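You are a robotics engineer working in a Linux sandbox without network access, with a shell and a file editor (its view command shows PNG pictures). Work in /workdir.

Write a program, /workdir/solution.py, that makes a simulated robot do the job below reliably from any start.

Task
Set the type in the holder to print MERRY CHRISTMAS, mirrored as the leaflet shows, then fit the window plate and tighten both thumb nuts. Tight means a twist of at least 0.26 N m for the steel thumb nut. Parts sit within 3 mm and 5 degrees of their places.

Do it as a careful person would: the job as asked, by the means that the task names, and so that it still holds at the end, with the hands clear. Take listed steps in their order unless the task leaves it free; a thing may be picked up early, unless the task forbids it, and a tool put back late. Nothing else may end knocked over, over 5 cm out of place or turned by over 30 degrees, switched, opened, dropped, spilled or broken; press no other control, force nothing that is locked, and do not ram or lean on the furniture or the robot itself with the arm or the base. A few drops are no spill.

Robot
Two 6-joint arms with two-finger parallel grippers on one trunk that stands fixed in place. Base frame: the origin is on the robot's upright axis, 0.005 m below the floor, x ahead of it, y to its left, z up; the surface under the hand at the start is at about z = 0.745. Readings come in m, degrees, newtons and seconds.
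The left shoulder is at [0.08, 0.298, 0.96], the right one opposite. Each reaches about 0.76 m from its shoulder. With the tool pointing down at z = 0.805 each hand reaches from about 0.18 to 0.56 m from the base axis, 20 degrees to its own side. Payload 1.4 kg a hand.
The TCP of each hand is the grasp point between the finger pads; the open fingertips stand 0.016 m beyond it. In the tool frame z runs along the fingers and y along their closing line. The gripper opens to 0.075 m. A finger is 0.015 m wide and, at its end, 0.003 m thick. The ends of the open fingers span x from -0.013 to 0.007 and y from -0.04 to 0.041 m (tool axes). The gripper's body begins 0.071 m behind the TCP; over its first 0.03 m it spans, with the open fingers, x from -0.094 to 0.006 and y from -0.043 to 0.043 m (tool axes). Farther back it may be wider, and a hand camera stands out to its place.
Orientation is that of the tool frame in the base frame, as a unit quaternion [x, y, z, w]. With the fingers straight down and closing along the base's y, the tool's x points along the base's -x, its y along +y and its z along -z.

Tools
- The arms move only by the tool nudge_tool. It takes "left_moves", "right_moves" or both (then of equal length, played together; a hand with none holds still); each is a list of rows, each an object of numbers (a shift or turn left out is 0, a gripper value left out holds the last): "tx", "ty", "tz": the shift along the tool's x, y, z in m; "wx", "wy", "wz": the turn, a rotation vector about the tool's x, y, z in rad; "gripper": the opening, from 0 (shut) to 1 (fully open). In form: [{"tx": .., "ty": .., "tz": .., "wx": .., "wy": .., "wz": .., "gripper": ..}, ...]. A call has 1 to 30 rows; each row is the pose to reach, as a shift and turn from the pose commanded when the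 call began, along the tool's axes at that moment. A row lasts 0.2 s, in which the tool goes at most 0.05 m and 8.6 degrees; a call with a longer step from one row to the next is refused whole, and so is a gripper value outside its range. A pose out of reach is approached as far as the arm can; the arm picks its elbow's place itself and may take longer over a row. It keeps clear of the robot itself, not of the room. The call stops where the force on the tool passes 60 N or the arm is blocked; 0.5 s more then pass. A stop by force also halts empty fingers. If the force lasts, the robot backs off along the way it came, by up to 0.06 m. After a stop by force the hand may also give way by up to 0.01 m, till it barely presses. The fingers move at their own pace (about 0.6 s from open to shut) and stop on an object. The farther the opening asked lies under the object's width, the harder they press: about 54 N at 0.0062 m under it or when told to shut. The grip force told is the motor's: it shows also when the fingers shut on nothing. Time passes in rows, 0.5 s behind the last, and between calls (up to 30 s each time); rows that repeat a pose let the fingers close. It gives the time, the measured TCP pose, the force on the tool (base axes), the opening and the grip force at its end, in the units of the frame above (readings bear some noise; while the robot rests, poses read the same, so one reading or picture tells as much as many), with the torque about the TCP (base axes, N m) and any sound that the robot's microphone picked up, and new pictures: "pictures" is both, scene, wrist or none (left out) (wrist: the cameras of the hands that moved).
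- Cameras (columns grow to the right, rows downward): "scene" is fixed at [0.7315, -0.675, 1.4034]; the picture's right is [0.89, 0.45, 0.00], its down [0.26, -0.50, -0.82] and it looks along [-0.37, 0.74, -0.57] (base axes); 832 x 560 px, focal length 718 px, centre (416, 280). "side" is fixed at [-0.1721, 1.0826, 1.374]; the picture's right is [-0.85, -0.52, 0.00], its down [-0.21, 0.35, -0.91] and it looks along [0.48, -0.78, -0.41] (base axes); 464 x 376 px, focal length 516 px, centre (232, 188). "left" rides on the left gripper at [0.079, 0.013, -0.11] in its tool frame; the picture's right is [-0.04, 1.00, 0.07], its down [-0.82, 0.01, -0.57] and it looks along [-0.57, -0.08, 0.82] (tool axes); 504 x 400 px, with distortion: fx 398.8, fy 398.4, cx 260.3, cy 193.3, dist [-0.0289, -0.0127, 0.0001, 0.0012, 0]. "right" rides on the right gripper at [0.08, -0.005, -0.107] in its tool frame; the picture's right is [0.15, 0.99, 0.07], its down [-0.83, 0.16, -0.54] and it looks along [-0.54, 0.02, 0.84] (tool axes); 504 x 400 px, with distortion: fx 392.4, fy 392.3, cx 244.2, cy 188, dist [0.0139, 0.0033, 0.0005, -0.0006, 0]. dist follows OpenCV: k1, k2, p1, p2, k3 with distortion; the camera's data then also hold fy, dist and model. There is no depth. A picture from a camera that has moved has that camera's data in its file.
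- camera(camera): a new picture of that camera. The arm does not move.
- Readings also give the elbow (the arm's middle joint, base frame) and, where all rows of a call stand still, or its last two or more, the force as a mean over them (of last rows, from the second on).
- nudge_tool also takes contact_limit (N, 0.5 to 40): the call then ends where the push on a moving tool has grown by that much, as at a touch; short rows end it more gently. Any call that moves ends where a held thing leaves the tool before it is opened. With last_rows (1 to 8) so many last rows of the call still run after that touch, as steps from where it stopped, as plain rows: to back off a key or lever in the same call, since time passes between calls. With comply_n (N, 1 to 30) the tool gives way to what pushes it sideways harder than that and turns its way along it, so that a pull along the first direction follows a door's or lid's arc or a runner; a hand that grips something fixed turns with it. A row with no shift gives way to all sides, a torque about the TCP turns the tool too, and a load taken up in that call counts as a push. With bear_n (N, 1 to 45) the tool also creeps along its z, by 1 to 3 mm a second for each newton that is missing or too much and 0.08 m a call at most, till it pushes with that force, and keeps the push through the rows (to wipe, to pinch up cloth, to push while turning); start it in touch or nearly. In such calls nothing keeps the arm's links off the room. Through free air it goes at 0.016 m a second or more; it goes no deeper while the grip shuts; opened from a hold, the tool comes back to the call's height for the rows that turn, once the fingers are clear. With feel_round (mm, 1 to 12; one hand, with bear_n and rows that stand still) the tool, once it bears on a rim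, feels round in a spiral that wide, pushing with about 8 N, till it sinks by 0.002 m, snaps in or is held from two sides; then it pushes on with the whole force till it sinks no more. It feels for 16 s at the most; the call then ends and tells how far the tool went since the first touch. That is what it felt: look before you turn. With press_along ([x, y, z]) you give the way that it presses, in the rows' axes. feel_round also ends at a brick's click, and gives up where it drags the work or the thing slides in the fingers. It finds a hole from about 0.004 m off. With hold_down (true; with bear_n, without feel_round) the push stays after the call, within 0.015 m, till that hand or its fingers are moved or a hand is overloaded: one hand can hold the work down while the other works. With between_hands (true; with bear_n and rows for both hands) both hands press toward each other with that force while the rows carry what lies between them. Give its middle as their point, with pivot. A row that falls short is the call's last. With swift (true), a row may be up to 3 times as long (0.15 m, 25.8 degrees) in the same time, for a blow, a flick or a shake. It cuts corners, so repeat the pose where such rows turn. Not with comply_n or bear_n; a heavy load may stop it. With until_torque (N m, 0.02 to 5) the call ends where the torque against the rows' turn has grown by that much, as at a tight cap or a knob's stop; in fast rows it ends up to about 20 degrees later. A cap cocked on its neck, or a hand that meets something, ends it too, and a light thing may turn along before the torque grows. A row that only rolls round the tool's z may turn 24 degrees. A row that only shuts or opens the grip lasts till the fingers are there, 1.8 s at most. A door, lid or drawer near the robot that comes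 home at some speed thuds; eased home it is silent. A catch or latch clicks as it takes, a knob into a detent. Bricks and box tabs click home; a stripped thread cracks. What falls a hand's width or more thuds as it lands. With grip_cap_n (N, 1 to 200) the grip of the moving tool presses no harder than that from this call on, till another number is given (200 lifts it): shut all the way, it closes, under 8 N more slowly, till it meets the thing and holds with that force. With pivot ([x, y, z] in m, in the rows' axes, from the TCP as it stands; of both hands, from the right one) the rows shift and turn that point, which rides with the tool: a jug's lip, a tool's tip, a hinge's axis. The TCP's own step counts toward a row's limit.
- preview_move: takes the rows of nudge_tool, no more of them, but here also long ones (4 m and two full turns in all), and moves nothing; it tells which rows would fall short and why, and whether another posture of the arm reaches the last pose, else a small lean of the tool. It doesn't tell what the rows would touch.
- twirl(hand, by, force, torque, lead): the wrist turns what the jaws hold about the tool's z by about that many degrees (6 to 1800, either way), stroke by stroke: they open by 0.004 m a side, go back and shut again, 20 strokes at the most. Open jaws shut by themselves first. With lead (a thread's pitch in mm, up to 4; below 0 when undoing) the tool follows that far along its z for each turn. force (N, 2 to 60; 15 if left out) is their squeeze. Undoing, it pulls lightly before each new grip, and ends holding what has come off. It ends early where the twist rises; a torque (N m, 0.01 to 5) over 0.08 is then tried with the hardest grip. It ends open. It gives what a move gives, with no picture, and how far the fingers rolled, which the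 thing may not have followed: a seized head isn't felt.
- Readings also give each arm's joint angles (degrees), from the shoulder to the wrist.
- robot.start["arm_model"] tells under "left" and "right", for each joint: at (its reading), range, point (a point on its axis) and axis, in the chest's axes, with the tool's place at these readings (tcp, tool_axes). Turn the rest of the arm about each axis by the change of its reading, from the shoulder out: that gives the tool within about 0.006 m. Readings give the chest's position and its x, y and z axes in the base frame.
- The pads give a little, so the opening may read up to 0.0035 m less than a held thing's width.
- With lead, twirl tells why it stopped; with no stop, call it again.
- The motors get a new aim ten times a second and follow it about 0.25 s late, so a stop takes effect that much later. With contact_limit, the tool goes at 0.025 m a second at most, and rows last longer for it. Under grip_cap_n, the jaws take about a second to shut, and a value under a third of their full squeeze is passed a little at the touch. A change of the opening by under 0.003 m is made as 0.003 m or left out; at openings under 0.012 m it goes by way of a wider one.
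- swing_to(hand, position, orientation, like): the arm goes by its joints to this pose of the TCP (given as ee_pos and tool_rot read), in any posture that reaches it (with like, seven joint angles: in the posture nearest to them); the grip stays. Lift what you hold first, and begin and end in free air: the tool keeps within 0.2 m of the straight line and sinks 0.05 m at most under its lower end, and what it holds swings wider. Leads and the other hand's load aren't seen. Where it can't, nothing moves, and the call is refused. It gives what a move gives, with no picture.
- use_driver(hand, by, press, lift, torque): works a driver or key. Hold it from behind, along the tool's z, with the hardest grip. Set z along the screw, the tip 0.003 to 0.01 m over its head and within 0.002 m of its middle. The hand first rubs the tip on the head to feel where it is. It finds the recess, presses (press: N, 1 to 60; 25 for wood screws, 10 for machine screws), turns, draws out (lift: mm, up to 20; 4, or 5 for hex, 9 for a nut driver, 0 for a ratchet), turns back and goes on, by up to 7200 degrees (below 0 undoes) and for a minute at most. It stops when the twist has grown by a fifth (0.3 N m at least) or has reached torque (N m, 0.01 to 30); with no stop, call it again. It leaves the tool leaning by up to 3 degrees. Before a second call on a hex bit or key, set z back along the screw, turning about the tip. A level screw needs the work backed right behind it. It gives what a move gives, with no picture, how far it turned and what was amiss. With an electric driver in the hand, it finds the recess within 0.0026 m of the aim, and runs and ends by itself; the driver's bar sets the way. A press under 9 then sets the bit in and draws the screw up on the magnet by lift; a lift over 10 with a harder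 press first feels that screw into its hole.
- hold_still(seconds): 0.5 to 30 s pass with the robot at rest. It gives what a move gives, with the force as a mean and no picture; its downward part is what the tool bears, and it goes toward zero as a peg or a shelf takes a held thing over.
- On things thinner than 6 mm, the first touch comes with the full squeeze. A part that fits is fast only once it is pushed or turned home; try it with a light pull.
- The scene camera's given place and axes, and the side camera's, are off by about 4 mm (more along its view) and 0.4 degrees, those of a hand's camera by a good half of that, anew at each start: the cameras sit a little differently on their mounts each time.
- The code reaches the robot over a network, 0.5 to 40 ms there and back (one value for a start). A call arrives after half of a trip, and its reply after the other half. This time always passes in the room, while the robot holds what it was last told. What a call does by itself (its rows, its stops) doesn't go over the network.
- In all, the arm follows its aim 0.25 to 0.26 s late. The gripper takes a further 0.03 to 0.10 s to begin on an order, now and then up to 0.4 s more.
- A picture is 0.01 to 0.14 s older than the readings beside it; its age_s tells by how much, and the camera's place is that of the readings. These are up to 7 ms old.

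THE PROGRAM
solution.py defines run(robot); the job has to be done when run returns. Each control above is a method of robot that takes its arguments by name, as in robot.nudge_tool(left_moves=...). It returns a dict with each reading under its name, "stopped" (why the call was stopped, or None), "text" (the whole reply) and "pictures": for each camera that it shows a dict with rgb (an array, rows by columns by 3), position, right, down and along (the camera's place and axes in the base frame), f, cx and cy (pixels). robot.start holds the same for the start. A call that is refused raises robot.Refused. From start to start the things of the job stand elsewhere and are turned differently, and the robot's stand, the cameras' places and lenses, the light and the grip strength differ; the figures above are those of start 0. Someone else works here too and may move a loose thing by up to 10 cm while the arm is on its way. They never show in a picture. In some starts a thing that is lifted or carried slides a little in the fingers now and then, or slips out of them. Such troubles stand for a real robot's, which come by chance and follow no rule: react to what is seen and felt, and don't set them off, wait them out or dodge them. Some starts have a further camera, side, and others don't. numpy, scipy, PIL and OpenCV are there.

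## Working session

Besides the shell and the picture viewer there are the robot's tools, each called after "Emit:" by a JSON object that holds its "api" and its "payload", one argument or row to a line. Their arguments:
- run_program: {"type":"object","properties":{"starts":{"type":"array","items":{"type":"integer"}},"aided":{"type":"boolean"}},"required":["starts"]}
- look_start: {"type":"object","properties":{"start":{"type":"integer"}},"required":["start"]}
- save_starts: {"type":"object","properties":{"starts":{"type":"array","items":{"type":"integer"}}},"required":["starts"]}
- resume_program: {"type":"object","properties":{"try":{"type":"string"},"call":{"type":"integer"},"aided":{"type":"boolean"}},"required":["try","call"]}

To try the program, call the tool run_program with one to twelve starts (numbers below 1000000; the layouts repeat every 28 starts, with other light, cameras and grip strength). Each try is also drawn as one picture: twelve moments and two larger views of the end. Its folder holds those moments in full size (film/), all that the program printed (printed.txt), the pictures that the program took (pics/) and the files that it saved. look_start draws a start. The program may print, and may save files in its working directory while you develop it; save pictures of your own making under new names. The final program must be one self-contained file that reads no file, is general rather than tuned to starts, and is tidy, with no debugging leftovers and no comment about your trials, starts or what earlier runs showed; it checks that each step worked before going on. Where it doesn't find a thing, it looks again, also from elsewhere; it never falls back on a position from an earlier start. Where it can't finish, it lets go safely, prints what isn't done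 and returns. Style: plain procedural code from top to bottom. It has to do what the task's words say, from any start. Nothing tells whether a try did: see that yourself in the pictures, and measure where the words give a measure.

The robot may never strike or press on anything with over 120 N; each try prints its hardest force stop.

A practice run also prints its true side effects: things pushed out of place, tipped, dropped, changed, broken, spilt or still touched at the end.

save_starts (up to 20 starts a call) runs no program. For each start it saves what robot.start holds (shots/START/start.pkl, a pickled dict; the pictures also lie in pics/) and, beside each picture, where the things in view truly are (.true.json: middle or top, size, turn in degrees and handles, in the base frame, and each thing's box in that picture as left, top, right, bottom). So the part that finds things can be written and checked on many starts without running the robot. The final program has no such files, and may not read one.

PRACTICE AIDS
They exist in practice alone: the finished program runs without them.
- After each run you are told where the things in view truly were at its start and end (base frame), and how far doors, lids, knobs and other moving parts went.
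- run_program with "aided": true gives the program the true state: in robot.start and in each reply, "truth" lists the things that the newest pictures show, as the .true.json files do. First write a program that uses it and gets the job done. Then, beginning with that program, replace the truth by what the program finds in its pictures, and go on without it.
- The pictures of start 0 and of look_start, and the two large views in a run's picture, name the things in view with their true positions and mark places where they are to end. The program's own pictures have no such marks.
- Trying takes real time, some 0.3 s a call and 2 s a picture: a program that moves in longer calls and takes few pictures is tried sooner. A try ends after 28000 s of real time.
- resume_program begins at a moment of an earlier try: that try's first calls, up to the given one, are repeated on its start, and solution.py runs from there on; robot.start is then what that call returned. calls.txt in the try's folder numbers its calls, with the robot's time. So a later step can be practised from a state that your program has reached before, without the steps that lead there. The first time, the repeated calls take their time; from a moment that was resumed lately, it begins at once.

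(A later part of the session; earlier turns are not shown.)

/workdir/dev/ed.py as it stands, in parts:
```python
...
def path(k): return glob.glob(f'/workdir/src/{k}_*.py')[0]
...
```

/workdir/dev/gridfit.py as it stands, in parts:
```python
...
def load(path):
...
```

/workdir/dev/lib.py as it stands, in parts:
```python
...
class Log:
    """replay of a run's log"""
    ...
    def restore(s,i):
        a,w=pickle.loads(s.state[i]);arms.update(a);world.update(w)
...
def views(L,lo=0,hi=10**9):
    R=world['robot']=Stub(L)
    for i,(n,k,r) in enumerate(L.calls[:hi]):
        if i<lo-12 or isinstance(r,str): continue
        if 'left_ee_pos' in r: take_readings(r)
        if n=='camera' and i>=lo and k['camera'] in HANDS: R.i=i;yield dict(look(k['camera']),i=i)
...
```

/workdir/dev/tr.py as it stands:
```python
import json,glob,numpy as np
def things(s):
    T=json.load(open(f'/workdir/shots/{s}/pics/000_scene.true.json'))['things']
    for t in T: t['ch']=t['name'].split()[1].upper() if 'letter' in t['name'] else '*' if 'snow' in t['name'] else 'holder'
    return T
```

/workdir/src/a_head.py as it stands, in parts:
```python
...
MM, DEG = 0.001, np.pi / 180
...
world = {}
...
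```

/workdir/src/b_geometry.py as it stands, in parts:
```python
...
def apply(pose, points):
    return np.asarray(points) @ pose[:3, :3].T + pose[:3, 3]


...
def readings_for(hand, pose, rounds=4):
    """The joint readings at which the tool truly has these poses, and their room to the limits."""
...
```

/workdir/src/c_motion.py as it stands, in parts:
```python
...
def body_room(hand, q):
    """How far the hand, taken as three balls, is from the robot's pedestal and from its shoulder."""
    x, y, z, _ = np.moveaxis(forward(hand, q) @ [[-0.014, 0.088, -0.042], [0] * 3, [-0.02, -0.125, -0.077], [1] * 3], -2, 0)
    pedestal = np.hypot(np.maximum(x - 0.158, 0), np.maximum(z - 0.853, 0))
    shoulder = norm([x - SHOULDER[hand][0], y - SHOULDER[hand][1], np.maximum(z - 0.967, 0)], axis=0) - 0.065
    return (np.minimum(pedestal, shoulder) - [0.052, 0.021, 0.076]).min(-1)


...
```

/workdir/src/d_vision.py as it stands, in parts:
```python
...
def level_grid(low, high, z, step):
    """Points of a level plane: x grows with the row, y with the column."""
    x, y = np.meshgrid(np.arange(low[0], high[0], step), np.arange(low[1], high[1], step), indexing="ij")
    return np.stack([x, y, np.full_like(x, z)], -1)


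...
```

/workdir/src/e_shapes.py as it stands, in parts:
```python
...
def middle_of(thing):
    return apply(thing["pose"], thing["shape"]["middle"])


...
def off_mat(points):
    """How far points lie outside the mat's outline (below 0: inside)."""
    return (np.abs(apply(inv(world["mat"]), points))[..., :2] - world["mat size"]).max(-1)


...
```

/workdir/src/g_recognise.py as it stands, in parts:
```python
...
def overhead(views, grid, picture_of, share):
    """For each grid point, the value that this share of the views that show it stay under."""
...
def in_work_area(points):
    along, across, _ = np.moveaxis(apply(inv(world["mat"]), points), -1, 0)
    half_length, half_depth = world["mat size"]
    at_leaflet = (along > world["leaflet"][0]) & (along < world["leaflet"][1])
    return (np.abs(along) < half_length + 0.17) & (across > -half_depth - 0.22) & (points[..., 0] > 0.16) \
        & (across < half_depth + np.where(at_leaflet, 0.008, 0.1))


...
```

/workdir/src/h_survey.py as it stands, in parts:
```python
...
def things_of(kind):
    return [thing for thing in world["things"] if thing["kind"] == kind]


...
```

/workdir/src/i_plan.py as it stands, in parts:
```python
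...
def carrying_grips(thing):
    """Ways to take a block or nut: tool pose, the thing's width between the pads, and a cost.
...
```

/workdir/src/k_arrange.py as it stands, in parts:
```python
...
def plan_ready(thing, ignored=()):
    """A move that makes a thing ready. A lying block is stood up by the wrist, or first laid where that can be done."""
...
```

View /tmp/a.png

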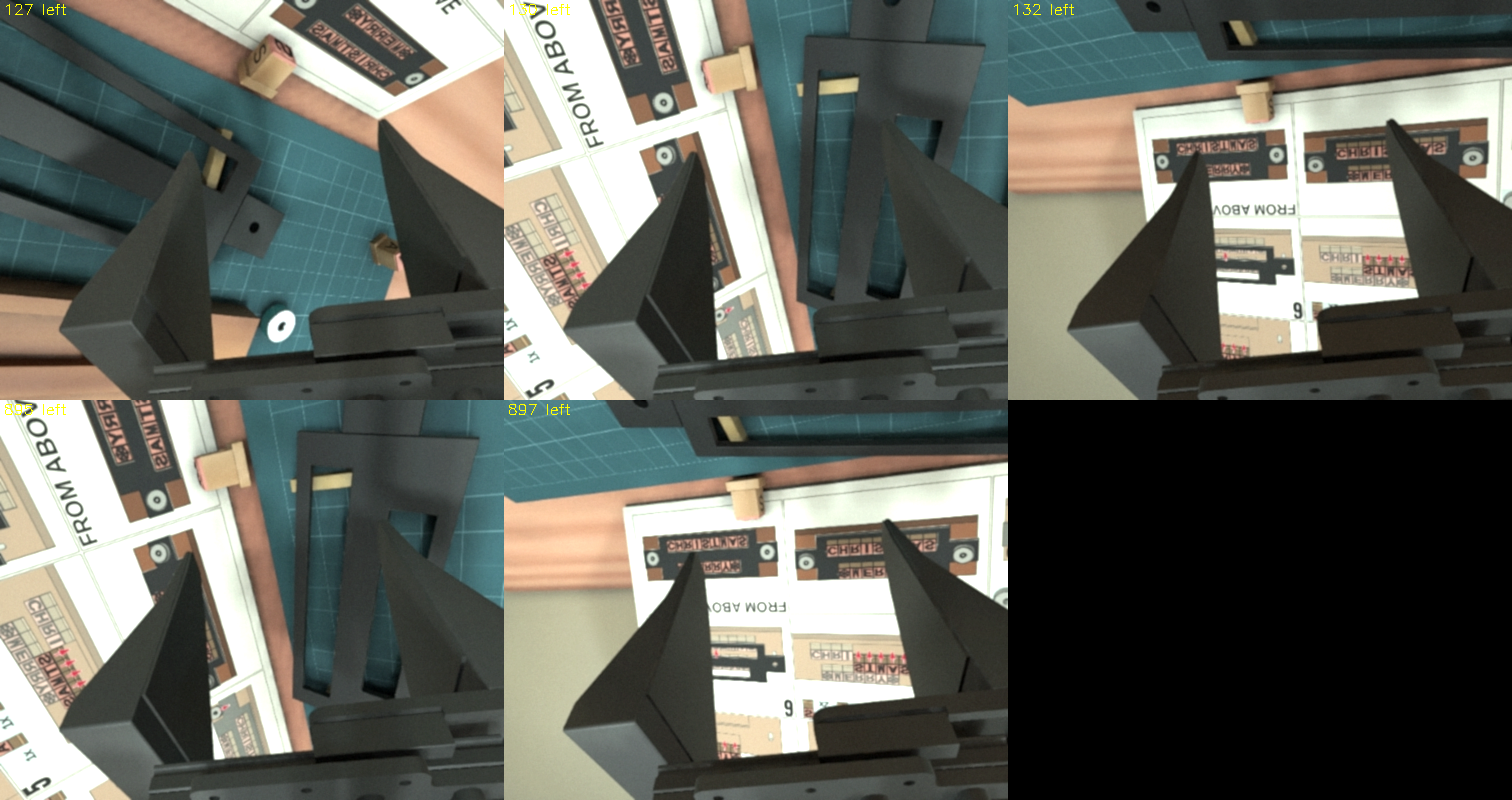

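View /tmp/b.png

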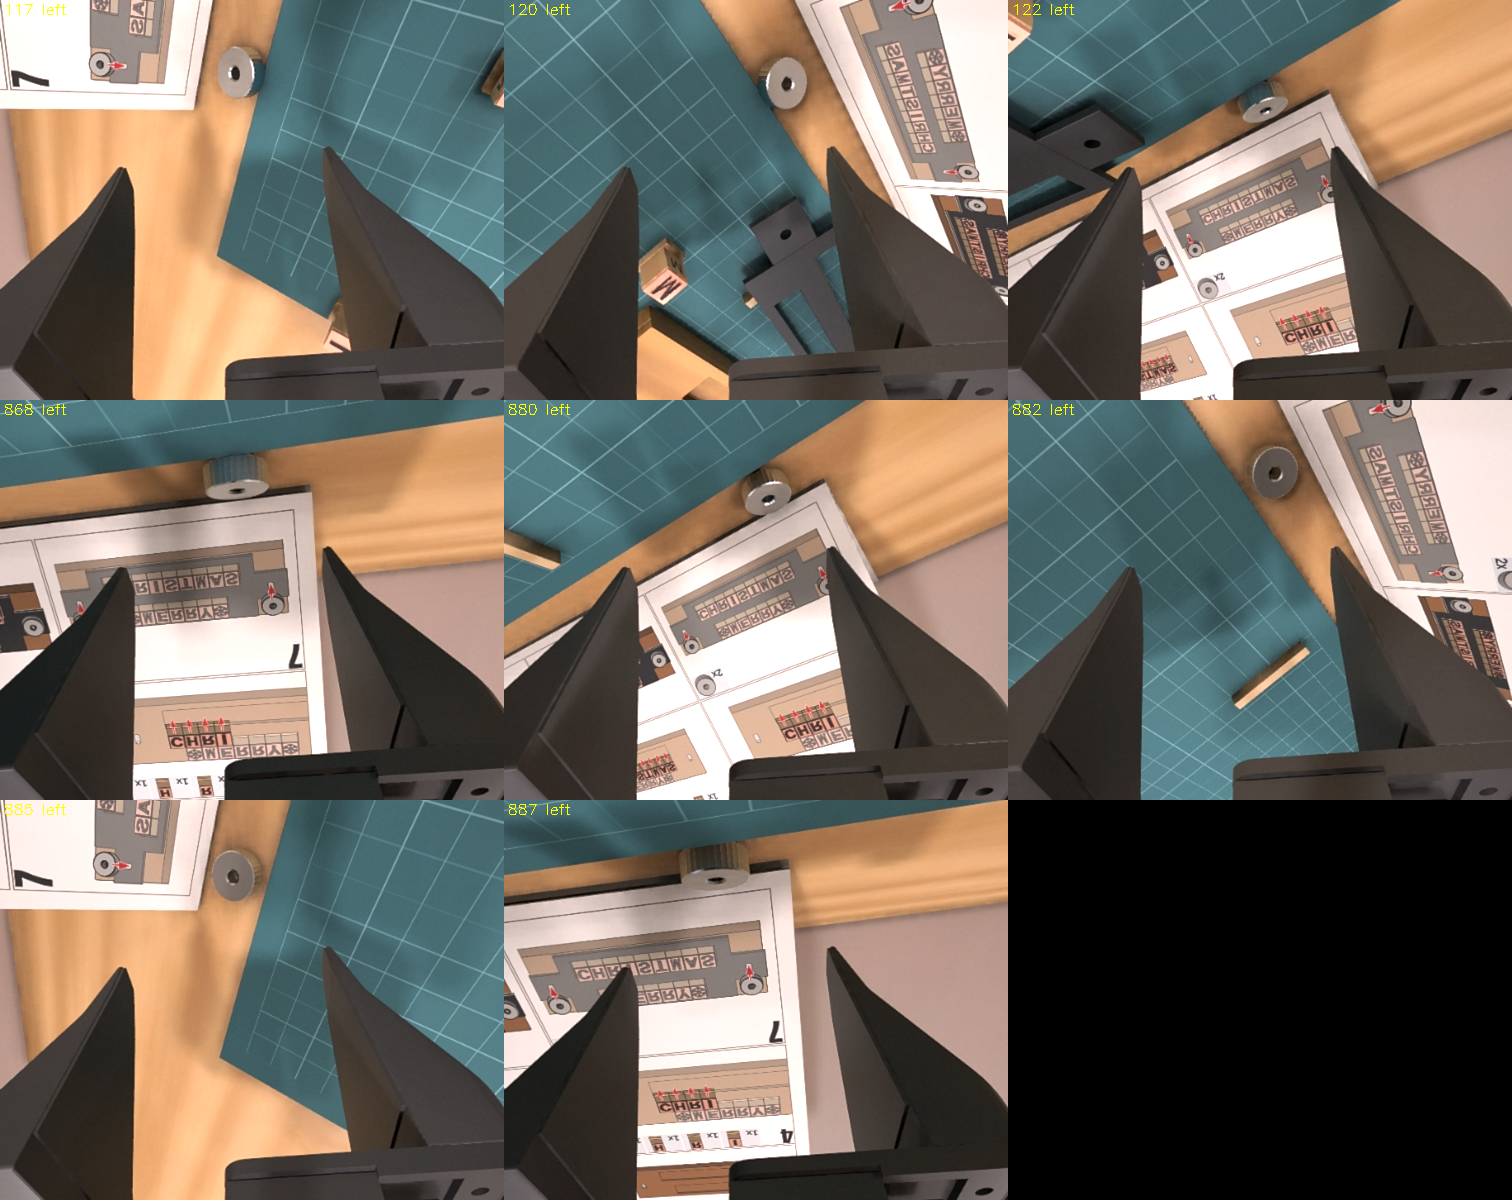

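```bash
cd /workdir/dev && cat ../src/b_geometry.py | sed -n 60,150p; cat > t1.py <<'E'
from lib import *
L=Log('029_start25');k=max(i for i in L.state if i<=702);L.restore(k)
Y=[t for t in things_of('block') if t['sign']=='Y'][0];print(Y['pose'],in_work_area(middle_of(Y)))
G=carrying_grips(Y);P=np.array([g[0] for g in G])
q,room=readings_for('right',P,1);b=body_room('right',q)
ok=np.flatnonzero(room>1.5*DEG);print(len(ok))
for i in ok[np.argsort(-b[ok])][:8]: print(q[i]/DEG,room[i]/DEG,b[i]/MM,G[i][2],P[i][:3,2])
for i in np.argsort(-room)[:5]: print(q[i]/DEG,room[i]/DEG,b[i]/MM,G[i][2],P[i][:3,2])
print(plan_ready(Y))
E
python t1.py
```

```text
    """Fingers down, closing across the direction yaw and leaning along it by pitch."""
    return shift(*position) @ spin(2, yaw) @ spin(1, np.pi - pitch)


# ---------------------------------------------------------------- the arms' kinematics

def joint_frames(hand, q):
    """The frame of each of the six joints, and last that of the tool."""
    frames, pose = [], shift(*SHOULDER[hand])
    for j in range(6):
        pose = pose @ spin(JOINT_AXES[j], q[..., j])
        frames.append(pose)
        pose = pose @ shift(*LINKS[j])
    return frames + [pose @ spin(1, np.pi)]


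def forward(hand, q):
    return joint_frames(hand, q)[-1]


def jacobian(hand, q, point=(0, 0, 0)):
    """Shift and turn of a point of the tool for each joint's turn."""
    frames = joint_frames(hand, q)
    axes = np.stack([frame[..., :3, axis] for frame, axis in zip(frames, JOINT_AXES)], -1)
    levers = (frames[-1] @ np.r_[point, 1])[..., :3, None] - np.stack([frame[..., :3, 3] for frame in frames[:6]], -1)
    return np.concatenate([np.cross(axes, levers, axis=-2), axes], -2)


def inverse(hand, pose):
    """Joint angles of tool poses; for one that is too far the arm is all but straight."""
    axes = pose[..., :3, :3] * [-1, 1, -1]
    wrist = pose[..., :3, 3] - axes @ LINKS[5] - SHOULDER[hand]
    azimuth = np.arctan2(wrist[..., 1], wrist[..., 0])
    local = spin(2, -azimuth)[..., :3, :3] @ axes
    pitch = np.arctan2(local[..., 0, 2], local[..., 2, 2])
    side = -np.arcsin(np.clip(local[..., 1, 2], -1, 1))
    roll = np.arctan2(local[..., 1, 0], local[..., 1, 1])
    out = np.hypot(wrist[..., 0], wrist[..., 1]) - LINKS[0, 0] - LINKS[3, 2] * np.sin(pitch)
    up = wrist[..., 2] - LINKS[3, 2] * np.cos(pitch)
    upper, fore = LINKS[1, 2], norm(LINKS[2])
    cosine = (out ** 2 + up ** 2 - upper ** 2 - fore ** 2) / (2 * upper * fore)
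    bend = np.arccos(np.clip(cosine, -1, np.cos(2 * DEG)))
    lift = np.arctan2(out, up) - np.arctan2(fore * np.sin(bend), upper + fore * np.cos(bend))
    elbow = bend - np.arctan2(LINKS[2, 0], LINKS[2, 2])
    return np.stack([azimuth, lift, elbow, pitch - lift - elbow, side, roll], -1)


def weight_torque(hand, q):
    """Roughly what the arm's own weight asks of each joint."""
    frames = joint_frames(hand, q)
    torque, mass, moment = np.zeros(np.shape(q)), 0.0, 0.0
    for j in range(5, 0, -1):
        mass += LINK_MASS[j]
        moment = moment + LINK_MASS[j] * (frames[j] @ np.r_[LINK_CENTRE[j], 1])[..., :2]
        lever, axis = moment - mass * frames[j][..., :2, 3], frames[j][..., :2, JOINT_AXES[j]]
        torque[..., j] = 9.81 * (lever[..., 0] * axis[..., 1] - lever[..., 1] * axis[..., 0])
    return torque


def joint_errors(hand, q, errors):
    """What the joints are off by besides their fixed offsets: their sag, and a correction in the readings that
    makes up for the wrist's offsets at the tool and fades as the elbow straightens."""
    correction = np.array([0.227 * errors[9], -0.19 * errors[10], 0.0035 - 0.035 * errors[9], 0, -0.6 * DEG, 0])
    step = correction + np.zeros(np.shape(q))
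    step[..., :3] += np.cross(correction[3:], forward(hand, q)[..., :3, 3] - [0.5, 0, MAT_TOP])
    change = np.linalg.solve(jacobian(hand, q), step[..., None])[..., 0]
    change *= 8 * DEG / np.maximum(np.abs(change).max(-1, keepdims=True), 8 * DEG)
    return change + SAG * (1 + errors[12:18]) * weight_torque(hand, q)


def true_pose(hand, q, errors):
    """Where the tool truly is at the readings q. errors: of the arm's base (6), joints (6) and sag (6)."""
    q = q + errors[6:12]
    return base_error(errors) @ forward(hand, q + joint_errors(hand, q, errors))


def base_error(errors):
    return displaced(shift(0.5, 0, MAT_TOP), errors[:6]) @ shift(-0.5, 0, -MAT_TOP)


def readings_for(hand, pose, rounds=4):
    """The joint readings at which the tool truly has these poses, and their room to the limits."""
    errors = arms[hand]["errors"]
    true = q = inverse(hand, inv(base_error(errors)) @ pose)
    for _ in range(rounds):
        q = true - joint_errors(hand, np.clip(q, *JOINT_RANGE), errors)
    q = q - errors[6:12]
    room = np.minimum(q - JOINT_RANGE[0], JOINT_RANGE[1] - q).min(-1)
    return q, np.minimum(room, true[..., 2] - JOINT_RANGE[0, 2])


[[ 0.83 -0.56 -0.    0.19]
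 [ 0.56  0.83 -0.   -0.42]
 [ 0.   -0.    1.    0.74]
 [ 0.    0.    0.    1.  ]] True
356
[-24.13  36.52  32.48 -40.88 -12.78  18.98] 36.87877947587792 10.663627954630682 4.136722536721627 [-0.5   0.02 -0.87]
[-19.23  34.67  36.09 -44.05 -16.02  25.47] 40.05449720953733 10.625419641446275 2.8800854752857092 [-0.49 -0.09 -0.87]
[-26.71  37.12  31.12 -39.72 -10.97  16.02] 35.72073902320899 10.133973005699174 5.406205248624226 [-0.49  0.07 -0.87]
[-29.11  37.9   29.76 -38.53  -9.44  12.7 ] 34.53400798013653 9.467396974557806 5.393359598157544 [-0.49  0.12 -0.87]
[-14.44  32.38  40.52 -48.04 -19.13  32.26] 42.483915882878115 9.355358127178185 1.6234484138497922 [-0.46 -0.19 -0.87]
[-25.09  31.76  36.86 -45.47 -11.43  20.74] 41.47043539947636 8.681964755817555 4.075636012901825 [-0.42  0.01 -0.91]
[-20.52  29.96  40.19 -48.34 -14.25  27.76] 42.81097700567147 8.61992713047801 2.818998951465908 [-0.42 -0.07 -0.91]
[-31.72  38.28  28.85 -37.78  -7.59   9.83] 33.77774098405567 8.336978441312336 4.149568187188309 [-0.47  0.17 -0.87]
[-30.52  28.32  38.96 -48.14  -7.46  15.19] 44.03663803894586 5.538501211441969 5.271186550517941 [-0.33  0.08 -0.94]
[-50.48  28.16  39.02 -48.2    4.18 -16.87] 43.98303302614101 -15.75291065691388 1.5141210166768708 [-0.13  0.32 -0.94]
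[-32.83  28.67  38.22 -47.55  -6.03  11.77] 43.54730244403646 4.562937424851553 4.027395139548705 [-0.32  0.12 -0.94]
[-46.1   29.01  37.56 -47.01   1.65  -9.66] 43.00811140866416 -5.3858556043100485 0.25748395524095374 [-0.19  0.29 -0.94]
[-28.48  27.6   40.1  -49.09  -8.53  19.05] 42.89860086543376 6.0580135325764495 5.284032200984623 [-0.34  0.05 -0.94]
None
```

View /workdir/runs/029_start25/film/11_1956s.png

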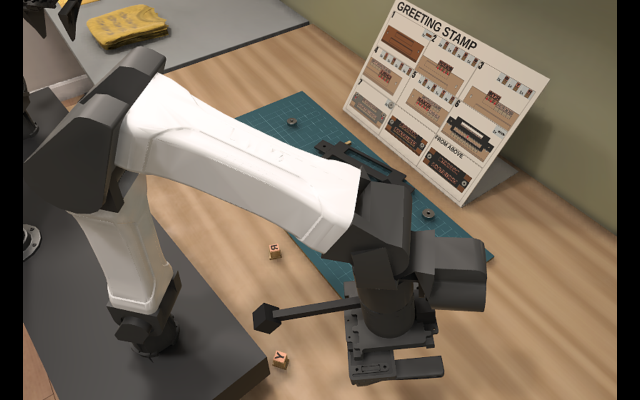

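```bash
cd /workdir/dev && ls; grep -l preview_move *.py ../runs/*/solution.py | head; cat ../start0/pics/000_scene.json | head -40
```

```text
G0.pkl
G18.pkl
G2.pkl
G21.pkl
G24.pkl
G7.pkl
O0.pkl
O15.pkl
O2.pkl
O21.pkl
O24.pkl
O5.pkl
P0.pkl
P18.pkl
P2.pkl
P21.pkl
P24.pkl
P7.pkl
b1.py
b2.py
b3.py
b4.py
b5.py
body.pkl
build.py
e1.py
e2.py
e3.py
e4.py
e5.py
e6.py
e7.py
e8.py
e9.py
ed.py
f1.py
f2.py
f3.py
f4.py
f5.py
f6.py
f7.py
f8.py
f9.py
fr.py
g.sh
g1.py
g10.py
g11.py
g12.py
g13.py
g14.py
g15.py
g16.py
g2.py
g3.py
g4.py
g5.py
g6.py
g7.py
g8.py
g9.py
glyphs.pkl
gridfit.py
h1.py
h2.py
h3.py
h4.py
jt.py
kin.py
lib.py
logwrap.py
m1.py
mock.py
mont.py
names.py
pics.py
plot.py
r1.py
r2.py
show.sh
t1.py
t2.py
t3.py
t4.py
t5.py
t6.py
t7.py
t8.py
t9.py
tr.py
e9.py
../runs/003_start0/solution.py
../runs/022_start4/solution.py
{"position": [0.7315, -0.675, 1.4034], "right": [0.8922, 0.4517, 0.0], "down": [0.2556, -0.5049, -0.8245], "along": [-0.3724, 0.7356, -0.5659], "f": 718.2, "cx": 416.0, "cy": 280.0, "age_s": 0.043}
```

View /workdir/shots/25/pics/000_scene.png

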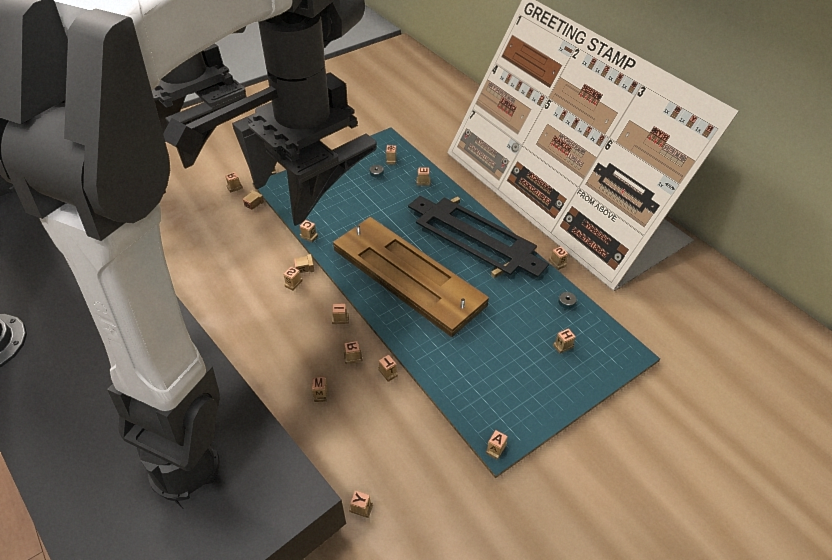

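```bash
cd /workdir/dev && python - <<'E'
import json,numpy as np
c=json.load(open('../shots/25/pics/000_scene.json'))
for u,v in ((341,500),(346,523),(175,290)):
    d=np.array(c['along'])+(u-416)/c['f']*np.array(c['right'])+(v-280)/c['f']*np.array(c['down'])
    for x in (0.158,0.17,0.18): print((c['position']+d*(x-c['position'][0])/d[0]).round(3),end=' ')
    print()
E
cat e9.py; ls -t b?.py; cat $(ls -t b?.py | head -1)
```

```text
[ 0.158 -0.426  0.829] [ 0.17  -0.4    0.761] [ 0.18  -0.378  0.705] 
[ 0.158 -0.426  0.764] [ 0.17 -0.4   0.69] [ 0.18  -0.378  0.629] 
[ 0.158 -0.053  0.84 ] [0.17  0.011 0.774] [0.18  0.065 0.719] 
def run(robot):
    import pickle
    wake(robot);rng=np.random.default_rng(1);D=[];R=robot._r
    for h in HANDS:
        work_with(h);travel(h,tool_pose((0.42,0.3*SIDE[h],0.9),0,0.2));n=0
        while n<450:
            p=shift(rng.uniform(.14,.42),SIDE[h]*rng.uniform(-.25,.35),rng.uniform(.76,1.05))@spin(2,rng.uniform(-3,3))@spin(0,rng.normal(0,.25))@spin(1,np.pi-rng.uniform(-30,55)*DEG)
            q,room=readings_for(h,p)
            if room<0.02 or abs(q[0])>1.6: continue
            n+=1;Q=np.linspace(arms[h]['aim'],q,21)[1:];back=inv(arms[h]['command'])
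            rows=[dict(zip(("tx","ty","tz","wx","wy","wz"),offset(back@P,np.eye(4)).tolist())) for P in forward(h,Q)]
            try: t=R.preview_move(**{h+'_moves':rows})['text']
            except R.Refused as e: t='REFUSED '+str(e)
            D.append((h,Q,t))
    pickle.dump(D,open('prev.pkl','wb'))
b5.py
b4.py
b3.py
b2.py
b1.py
from lib import *
import lib
lib.dbg=lambda *a:None
L=Log('024_start1');R={h:[] for h in HANDS}
for st in [k for k in sorted(L.state) if k>=361]:
    L.restore(st);u=world['unit'];H=world['holder'];P0=H['pose']
    for v in list(views(L,st-6,st))[-2:]:
        relocate(H,P0);pl=world['plate'];cov=[(t['shape']['boxes'],t['pose']) for t in things_of('block')]+[(nut_shape(u*1.2)['boxes'],shift(*on_stud(h,8))) for h in HANDS]
        P,_=fit([v],dict(pl['shape'],edges=top_edges(pl)),P0,(.003,.003,.003,.01,.01,.02),(3,2,1.5),cov)
        Q,_=fit([v],H['shape'],P0,(.003,.003,.003,.01,.01,.02),(3,2,1.5),cov+[(pl['shape']['boxes'],P0)])
        for h in HANDS:
            sh=nut_shape(u*.985);S=shift(*apply(P,stud_place(-SIDE[h],4)))
            if not shows(v,S[:3,3]+[0,0,.014]): continue
            shifts=(square_shifts(0.001,0.0005)[:,None]+np.arange(0.001,0.015,0.0005)[:,None]*UP).reshape(-1,3)
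            S=shift(*shifts[merits([v],sh,S,shifts).argmax()])@S
            S,_=fit([v],sh,S,(.003,.003,.003,.001,.001,.001),(2,1.5))
            c=apply(inv(P),apply(S,(0,0,9.85*u)))/u;e=apply(inv(P),v['pose'][:3,3])/u;d=(e-c)/norm(e-c);R[h].append((c,d))
            if st<430: print(st,v['hand'],h,c,d,round(merit([v],sh,S),2),offset(inv(Q)@P,np.eye(4))/np.repeat((MM,DEG),3))
for h in HANDS:
    A=sum(np.eye(3)-np.outer(d,d) for c,d in R[h]);b=sum((np.eye(3)-np.outer(d,d))@c for c,d in R[h]);print(h,len(R[h]),np.linalg.solve(A,b),np.sqrt(np.diag(inv(A))))
```

```bash
cd /workdir/dev && cat ../src/e_shapes.py | sed -n 40,136p; cat > t1.py <<'E'
from lib import *
ims=[]
for r in ['029_start%d'%s for s in (3,10,14,17,19,22,25,26,27)]+sorted(os.path.basename(p) for p in glob.glob('../runs/021_*')):
    L=Log(r);k=min(L.state);L.restore(k);V=[v for v in views(L,20,k)]
    g=apply(world['mat'],level_grid((-0.35,-0.02),(0.35,0.06),-0.008,0.001)+[0,world['mat size'][1],0])
    im=np.stack([np.nan_to_num(overhead(V,g,lambda v:v['rgb'][...,c],0.5)).T[::-1] for c in (2,1,0)],-1).astype(np.uint8).copy()
    for a in (0,8,20,30): im[59-a,::8]=(0,0,255)
    for a in world['leaflet']: im[:,int(np.clip((a+.35)*1000,0,699))]=(255,0,0)
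    cv2.putText(im,r,(0,75),0,0.4,(0,255,255));ims.append(im);del L,V
ims+=[ims[0]*0]*(len(ims)%2)
cv2.imwrite('/tmp/a.png',np.hstack([np.vstack(ims[::2]),np.vstack(ims[1::2])]))
E
python t1.py
```

```text
    """Origin in the middle of the lower face, y toward the short window."""
    side = [(97.5, -40), (97.5, -17), (134, -17), (134, 17), (97.5, 17), (97.5, 40)]
    edges = [edge_loop(circle(3.5, 10, x), PLATE_THICKNESS, 3) for x in (STUD_X, -STUD_X)]
    for z, step in ((PLATE_THICKNESS, 4), (0, 8)):
        edges += [edge_loop(corners, z, step) for corners in
                  (side + [(-x, -y) for x, y in side], rectangle(81.5, 10.7, -21), rectangle(64, 10.7, 21))]
    parts = [(81.5, 10.3, 0, 0)]
    for s in (1, -1):
        parts += [(97.5, 4.15, 0, s * 35.85), (8, 40, s * 89.5, 0), (16.75, 20, s * 80.75, 20), (26.25, 17, s * 107.75, 0)]
    return shape_of(edges, [box(a, b, 0, PLATE_THICKNESS, x, y) for a, b, x, y in parts], unit)


def nut_shape(unit):
    """Origin in the middle of the lower face of its collar."""
    edges = [edge_loop(circle(NUT_RADIUS, 40), NUT_HEIGHT, 9), edge_loop(circle(3, 14)[::-1], NUT_HEIGHT, 9, UP)]
    return shape_of(edges, [box(NUT_RADIUS * np.cos(a), NUT_RADIUS * np.sin(a), 0, NUT_HEIGHT)
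                            for a in np.array([22, 45, 68]) * DEG], unit)


@functools.cache
def ink(sign):
    """A type face as seen from above: 20 x 20 units, ten pixels to the unit, rows along its y."""
    width, half_width, half_height, strokes = FACES[sign]
    image = np.zeros((201, 201), np.uint8)
    for stroke, angle in itertools.product(strokes, np.arange(6 if sign == "*" else 1) * 60 * DEG):
        corners = np.reshape(stroke, (-1, 2)) @ spin(2, angle)[:2, :2]
        cv2.polylines(image, [np.int32(corners * 10 + 100.5)], False, 1, round(width * 10 - 0.5))
    away = np.abs(np.arange(-100, 101)) / 10
    return image * (away <= half_width) * (away[:, None] <= half_height)


@functools.cache
def block_shape(unit, sign=None):
    """Origin in the middle of the foot's sole, y toward the letter's head."""
    edges = [edge_loop(rectangle(8.5, 12.5), z, 2.5) for z in (0, 5.7)] + [edge_loop(rectangle(8.25, 9.3), 27.8, 1.5)]
    for y in (1, -1):
        edges.append(edge_line((-8.5, 9.4 * y, 5.7), (8.5, 9.4 * y, 5.7), 2.5))
        for x in (8.5, -8.5):
            edges += [edge_line((x, 9.4 * y, 6.5), (x, 9.4 * y, 26.5), 2), edge_line((x, 12.5 * y, 0), (x, 12.5 * y, 5.7), 2)]
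    for outline in cv2.findContours(ink(sign), cv2.RETR_LIST, cv2.CHAIN_APPROX_NONE)[0] if sign else ():
        edges.append(edge_loop((outline[::15, 0] / 10 - 10).tolist(), FACE_HEIGHT, 9, UP))
    return shape_of(edges, [box(8.5, 12.5, 0, 5.7), box(8.5, 9.4, 0, 27.8)], unit)


def battens_shape(unit):
    """The two battens under the plate, in its frame."""
    return shape_of([np.zeros((0, 9))], [box(9, 50, -10, 0, x) for x in (86, -86)], unit)


def thing_of(kind, pose, sign=None):
    unit = world["unit"]
    shape = block_shape(unit, sign) if kind == "block" else \
        {"holder": holder_shape, "plate": plate_shape, "battens": battens_shape, "nut": nut_shape}[kind](unit)
    return {"kind": kind, "sign": sign, "shape": shape, "pose": pose}


def middle_of(thing):
    return apply(thing["pose"], thing["shape"]["middle"])


def top_edges(thing):
    edges = thing["shape"]["edges"]
    return edges[edges[:, 2] > edges[:, 2].max() - 0.0012]


def whole_shape(thing):
    """A thing's edges and boxes; the holder's go together with those of what sits in it."""
    edges, boxes = [thing["shape"]["edges"]], [thing["shape"]["boxes"]]
    for other in seated_things() if thing["kind"] == "holder" else ():
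        seat = other["seat"]
        edges.append((top_edges(other).reshape(-1, 3) @ seat[:3, :3].T).reshape(-1, 9) + np.r_[seat[:3, 3], np.zeros(6)])
        boxes.append(np.sort(apply(seat, other["shape"]["boxes"]), axis=1))
    return dict(thing["shape"], edges=np.vstack(edges), boxes=np.vstack(boxes))


def covers_for(thing):
    """The other things that may hide a part of this one."""
    others = [other for other in world["things"] if other is not thing and not ("seat" in other and thing["kind"] == "holder")]
    return [(other["shape"]["boxes"], other["pose"]) for other in others
            if norm(middle_of(other) - middle_of(thing)) < thing["shape"]["radius"] + other["shape"]["radius"] + 0.07]


def off_mat(points):
    """How far points lie outside the mat's outline (below 0: inside)."""
    return (np.abs(apply(inv(world["mat"]), points))[..., :2] - world["mat size"]).max(-1)


def floor_at(points):
    return np.where(off_mat(points) < 0, MAT_TOP, TABLE_TOP)


def resting(shape, axes, place, floor):
    """The pose with these axes whose middle is over the place and whose lowest corner is on the floor."""
    x, y, _ = place - axes[:3, :3] @ shape["middle"]
    return pose_of((x, y, floor - (shape["corners"] @ axes[2, :3]).min()), axes[:3, :3])
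```

View /tmp/a.png

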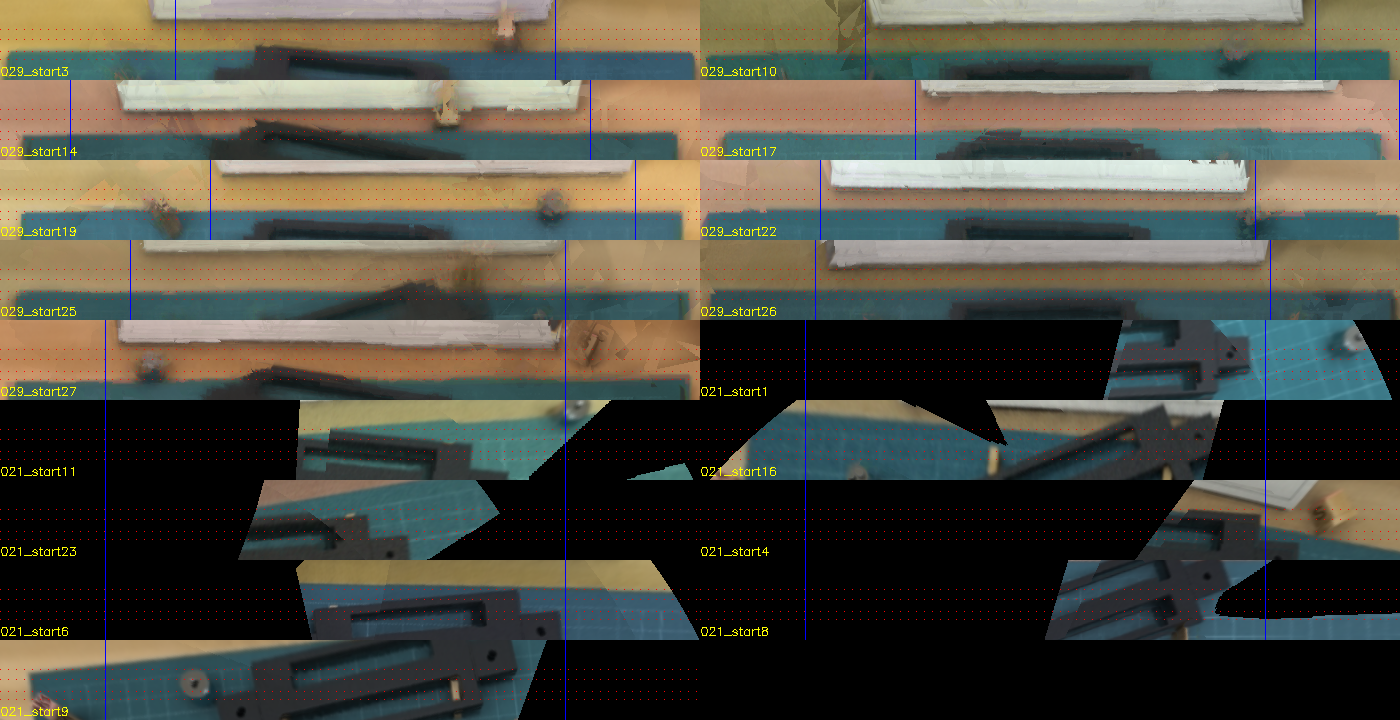

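```bash
cd /workdir && sed -n 1,39p src/e_shapes.py | tail -22; sed -n 110,175p src/d_vision.py; cat src/f_calibrate.py; grep -n '"rgb"\|"free"\|"du"' src/*.py | cut -c1-60 | wc -l
```

```text
                        (-1.3, -0.8, -5.2, -7)]),
    "S": (2.4, 9, 9, [(-4, 4.5, -1.3, 6, 2, 5.8, 4.1, 4, 3.6, 1.4, -4, -0.9, -4.7, -4, -2.1, -5.8, 2.3, -5.7, 4.5, -3.9)]),
    "T": (2.8, 5.8, 7, [(-6, 6.1, 6, 6.1), (0, -7, 0, 6)]),
    "Y": (2.5, 9, 6.8, [(-4.9, 7, 0, -1, 4.9, 7), (0, -1, 0, -7)]),
    "*": (1.2, 9, 9, [(0, 0, 0, 6.9), (-2, 6.05, 0, 4.15, 2, 6.05)]),
}


def holder_shape(unit):
    """Origin in the middle of the top face, y toward the short pocket."""
    edges = [edge_loop(rectangle(130, 42), 0, 4), edge_loop(rectangle(130, 42), -HOLDER_HEIGHT, 8)]
    for half_length, y in zip(POCKET_ENDS, POCKET_Y):
        edges += [edge_loop(rectangle(half_length, 13.2, y)[::-1], 0, 4, UP),
                  edge_loop(rectangle(half_length, 13.2, y), -POCKET_DEPTH, 6, UP)]
    boxes = [box(130, 42, -HOLDER_HEIGHT, -POCKET_DEPTH), box(130, 7.8, -HOLDER_HEIGHT, 0)]
    for side in (1, -1):
        boxes += [box(130, 3.9, -HOLDER_HEIGHT, 0, 0, side * 38.1), box(25.35, 42, -HOLDER_HEIGHT, 0, side * 104.65),
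                  box(34.1, 21, -HOLDER_HEIGHT, 0, side * 95.9, 21), box(3, 3, -1, STUD_HEIGHT, side * STUD_X)]
    return shape_of(edges, boxes, unit)


def plate_shape(unit):
    nu, nv = normals[..., :1].astype(np.float32), normals[..., 1:].astype(np.float32)
    across, along = du * nu + dv * nv, du * nv - dv * nu
    size = np.sqrt(np.einsum("...k,...k", across, across) / 2.5)
    return np.where(signed, -across[..., 0], size), np.sqrt(np.einsum("...k,...k", along, along) / 2.5)


def edge_merit(view, pixels, normals, signed):
    across, along = edge_strength(view, pixels, normals, signed)
    clear = np.maximum(across - 1.5 * along - 0.4, 0)
    return clear / (clear + 1.5)


def merits(views, shape, pose, shifts, covers=()):
    """How well (0 to 1) the shape's edges are borne out at the pose moved by each of the shifts."""
    total, count = np.zeros(len(shifts)), 0.1 * len(shape["edges"])
    for view in views:
        edges = in_sight(view, shape, pose, covers)
        if len(edges):
            points, _, normals = edge_pixels(view, edges, pose)
            pixels = project(view, points + shifts[:, None])
            total += edge_merit(view, pixels, normals, edges[:, 6:9].any(1)).sum(1)
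            count += len(edges)
    return total / count


def merit(views, shape, pose, covers=()):
    return merits(views, shape, pose, np.zeros((1, 3)), covers)[0]


def edge_matches(view, edges, pose, reach):
    """Points and normals of edge points, the picture's edge nearest to each, and the weight of that match."""
    points, pixels, normals = edge_pixels(view, edges, pose)
    steps = np.arange(-reach - 0.5, reach + 0.6, 0.5)
    line = pixels[:, None] + steps[:, None] * normals[:, None]
    across, along = edge_strength(view, line, normals[:, None], edges[:, 6:9].any(1)[:, None])
    left, middle, right = across[:, :-2], across[:, 1:-1], across[:, 2:]
    clear = np.maximum(middle - along[:, 1:-1] - 0.4, 0) * ((middle >= left) & (middle > right))
    best = (np.sqrt(clear) * np.exp(-(steps[1:-1] / reach) ** 2)).argmax(1)
    left, middle, right, clear = (a[np.arange(len(best)), best] for a in (left, middle, right, clear))
    found = steps[best + 1] + 0.25 * np.clip((right - left) / np.maximum(2 * middle - left - right, 1e-6), -1, 1)
    return points, normals, pixels + found[:, None] * normals, clear / (clear + 2.5)


def fit(views, shape, pose, spread, reaches=(4, 2.5, 1.5), covers=(), axes=np.eye(3), prior=None):
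    """Refine a pose on the edges in the views. spread: how far it may be off, in shift and turn about axes.

    Gives the pose and the information matrix that the pictures alone lend it."""
    prior = pose if prior is None else prior
    frame = np.kron(np.eye(2), axes)
    firmness = frame @ np.diag(1 / np.square(spread)) @ frame.T
    information = np.zeros((6, 6))
    for reach in reaches:
        seen = [(view, in_sight(view, shape, pose, covers)) for view in views]
        matches = [(view, edges[:, :3]) + edge_matches(view, edges, pose, reach)[1:] for view, edges in seen if len(edges)]
        for _ in range(3):
            information, pull = np.zeros((6, 6)), firmness @ offset(prior, pose)
            for view, own, normals, found, weight in matches:
                points = apply(pose, own)
                pixels = project(view, points + 1e-5 * np.eye(4, 3)[:, None])
                slope = ((pixels[:3] - pixels[3]) * normals).sum(2).T / 1e-5
                slope = np.c_[slope, np.cross(points - pose[:3, 3], slope)]
                miss = ((found - pixels[3]) * normals).sum(1)
                trust = weight / (1 + (miss / (0.4 * reach)) ** 2) / 0.7 ** 2
                information += (slope * trust[:, None]).T @ slope
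                pull += slope.T @ (trust * miss)
            pose = displaced(pose, np.linalg.solve(information + firmness, pull))
# ---------------------------------------------------------------- calibrating the arms on the holder

def viewpoints(hand, point, distances, leans, yaws):
    """Tool poses within reach that show the point in the free upper part of the picture, with their joint angles."""
    arm = arms[hand]
    line = sight_lines(dict(arm["optics"], pose=arm["camera"]), (252, 90))[0]
    azimuth = np.arctan2(*(point - SHOULDER[hand])[1::-1])
    distance, lean, yaw = np.array(list(itertools.product(distances, leans, yaws))).T
    seen = arm["camera"][:3, 3] + distance[:, None] * line / norm(line)
    poses = shift(*point) @ spin(2, azimuth) @ spin(1, -lean) @ spin(2, yaw - azimuth) @ spin(1, np.pi) @ shift(*-seen.T)
    q, room = readings_for(hand, poses)
    good = (room > 4 * DEG) & (q[:, 2] > -58 * DEG) & (lowest(hand, poses) > MAT_TOP + 0.055) & (body_room(hand, q) > 0.025)
    return poses[good], q[good]


def holder_by_colour(view):
    """Roughly where a wooden oblong lies on the green mat, and how well (0 to 1) it stands out."""
    grid = level_grid((0.22, -0.42), (0.8, 0.42), MAT_TOP + 0.015, 0.004)
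    pixels = project(view, grid)
    free, tint = sample(view["free"], pixels), redness(sample(view["rgb"], pixels))
    greenest = np.percentile(tint, 5)
    wood, mat = free * (tint > greenest + 0.22), free * (tint < greenest + 0.12)
    patch, best = level_grid((-0.18, -0.18), (0.181, 0.181), 0, 0.004), (0, None)
    for yaw, unit in itertools.product(np.arange(-135, -44, 3) * DEG, np.array([0.92, 1, 1.08, 1.16]) * MM):
        beyond = (np.abs(apply(spin(2, -yaw), patch))[..., :2] / unit - [131, 46]).max(2)
        inside, ring = np.float32(beyond < 0), np.float32((beyond > 0) & (beyond < 16))
        score = cv2.filter2D(wood, -1, inside / inside.sum()) * cv2.filter2D(mat, -1, ring / ring.sum())
        if score.max() >= best[0]:
            x, y, _ = grid.reshape(-1, 3)[score.argmax()]
            best = (score.max(), shift(x, y, MAT_TOP + HOLDER_HEIGHT * world["unit"]) @ spin(2, yaw))
    return best


def fit_holder(view, shape, guess, covers=()):
    """Fit the holder in one view near a guess. Gives the merit, the pose and its information matrix."""
    shifts, trials = square_shifts(0.014, 0.002), []
    sparse, spread = dict(shape, edges=shape["edges"][::3]), np.repeat((0.02, 0.08), 3)
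    for yaw in (0, -3 * DEG, 3 * DEG):
        start = guess @ spin(2, yaw)
        for pose in (start, shift(*shifts[merits([view], sparse, start, shifts, covers).argmax()]) @ start):
            pose = fit([view], sparse, pose, spread, (14, 9, 6, 4), covers)[0]
            slides = np.arange(-0.07, 0.07, 0.001)[:, None] * pose[:3, 0]
            pose = shift(*slides[merits([view], shape, pose, slides, covers).argmax()]) @ pose
            pose, information = fit([view], shape, pose, spread, (4, 2.5, 1.5), covers)
            trials.append((merit([view], shape, pose, covers), pose, information + np.diag(spread ** -2)))
        score, pose, information = max(trials, key=lambda trial: trial[0])
        if score > 0.6:
            break
    dbg("sight", score, offset(pose, guess) / np.repeat((MM, DEG), 3))
    return score, pose, information


def sight_holder(view, guess):
    """The holder's pose as seen from a camera, for the calibration, or None."""
    score, pose, information = fit_holder(view, holder_shape(world["unit"]), guess)
    if score < 0.53:
        return None
    scatter = 3 * inv(information) + np.diag(np.repeat((0.5 * MM, 0.08 * DEG), 3) ** 2)
    seen = inv(view["pose"]) @ pose
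    seen[:3, 3] /= world["unit"]
    return {"hand": view["hand"], "links": view["links"], "seen": seen, "weight": inv(np.linalg.cholesky(scatter))}


def adjust_arms():
    """Find the arms' and cameras' errors and the holder's place and size that explain all sightings of it."""
    hands = [hand for hand in HANDS if any(sighting["hand"] == hand for sighting in world["sightings"])]
    data = {hand: [np.array([sighting[key] for sighting in world["sightings"] if sighting["hand"] == hand])
                   for key in ("links", "seen", "weight")] for hand in hands}
    start = world["holder"]["pose"]

    def misfit(x):
        world["unit"] = unit = (1.03 + 0.05 * x[3]) * MM
        holder = shift(*start[:2, 3] + 0.1 * x[:2], MAT_TOP + HOLDER_HEIGHT * unit) @ spin(2, heading(start) + x[2])
        world["holder"]["pose"], misses = holder, [x]
        for hand, own in zip(hands, x[4:].reshape(-1, 24)):
            arm, (links, seen, weight) = arms[hand], data[hand]
            arm["errors"] = own[:18] * ERROR_SPREAD
            arm["camera"] = displaced(arm["mount"], own[18:] * MOUNT_SPREAD)
            camera = true_pose(hand, links, arm["errors"]) @ arm["camera"]
            places = (camera @ (seen[:, :, 3:] * [[unit], [unit], [unit], [1]]))[:, :3, 0] - holder[:3, 3]
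            turns = turn_vector((camera @ seen)[:, :3, :3] @ holder[:3, :3].T)
            miss = (weight @ np.c_[places, turns][..., None])[..., 0]
            misses.append((miss / (1 + (miss ** 2).sum(1, keepdims=True) / 25) ** 0.25).ravel())
        return np.concatenate(misses)

    misses = misfit(least_squares(misfit, np.zeros(4 + 24 * len(hands)), method="lm", ftol=1e-3).x)
    return norm(misses[4 + 24 * len(hands):].reshape(-1, 6), axis=1)


def find_holder(hand):
    """Look about for the holder with an arm that is not calibrated yet."""
    known = [world["holder"]["pose"][:2, 3]] if "holder" in world else []
    for x, y in known + [(0.53, 0), (0.53, -0.15), (0.53, 0.15), (0.43, 0), (0.63, 0)]:
        aim = np.array([x, y, MAT_TOP])
        for distance in (0.4, 0.34):
            poses, _ = viewpoints(hand, aim, [distance], np.arange(10, 51, 10) * DEG, [0])
            if not len(poses):
                break
            travel(hand, poses[0], FULL_OPENING)
            view = look(hand)
            score, guess = holder_by_colour(view)
            dbg("colour", score, guess[:2, 3], heading(guess) / DEG)
            sighting = score > 0.5 and sight_holder(view, guess)
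            if sighting:
                world.setdefault("holder", {"kind": "holder", "pose": guess})
                return sighting
            if score < 0.1:
                break
            aim = guess[:3, 3]
    raise Unfinished("the type holder was not found")


def calibrate(hand):
    """Look at the holder from postures that differ as much as possible."""
    work_with(hand)
    world["sightings"].append(find_holder(hand))
    adjust_arms()
    holder = world["holder"]
    poses, joints = viewpoints(hand, holder["pose"][:3, 3], (0.23, 0.3, 0.38), np.arange(-10, 41, 10) * DEG,
                               heading(holder["pose"]) + np.arange(-10, 191, 20) * DEG)
    safe = (lowest(hand, poses) > TRAVEL_HEIGHT) & (poses[:, 0, 3] < holder["pose"][0, 3] + 0.03)
    poses, joints = poses[safe], joints[safe] * [3, 1, 1, 1.5, 2, 1]
    chosen = [joints[:, 5].argmin()]
    for _ in range(8):
        chosen.append(norm(joints[:, None] - joints[chosen], axis=2).min(1).argmax())
    for view in tour(hand, poses[chosen]):
        sighting = sight_holder(view, holder["pose"])
        if sighting:
            world["sightings"].append(sighting)
            misses = adjust_arms()
    dbg("calibrated", hand, misses, world["unit"] / MM, "\n", arms[hand]["errors"][:3] / MM, arms[hand]["errors"][3:12] / DEG, offset(arms[hand]["camera"], arms[hand]["mount"]) / np.repeat((MM, DEG), 3))


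15
```

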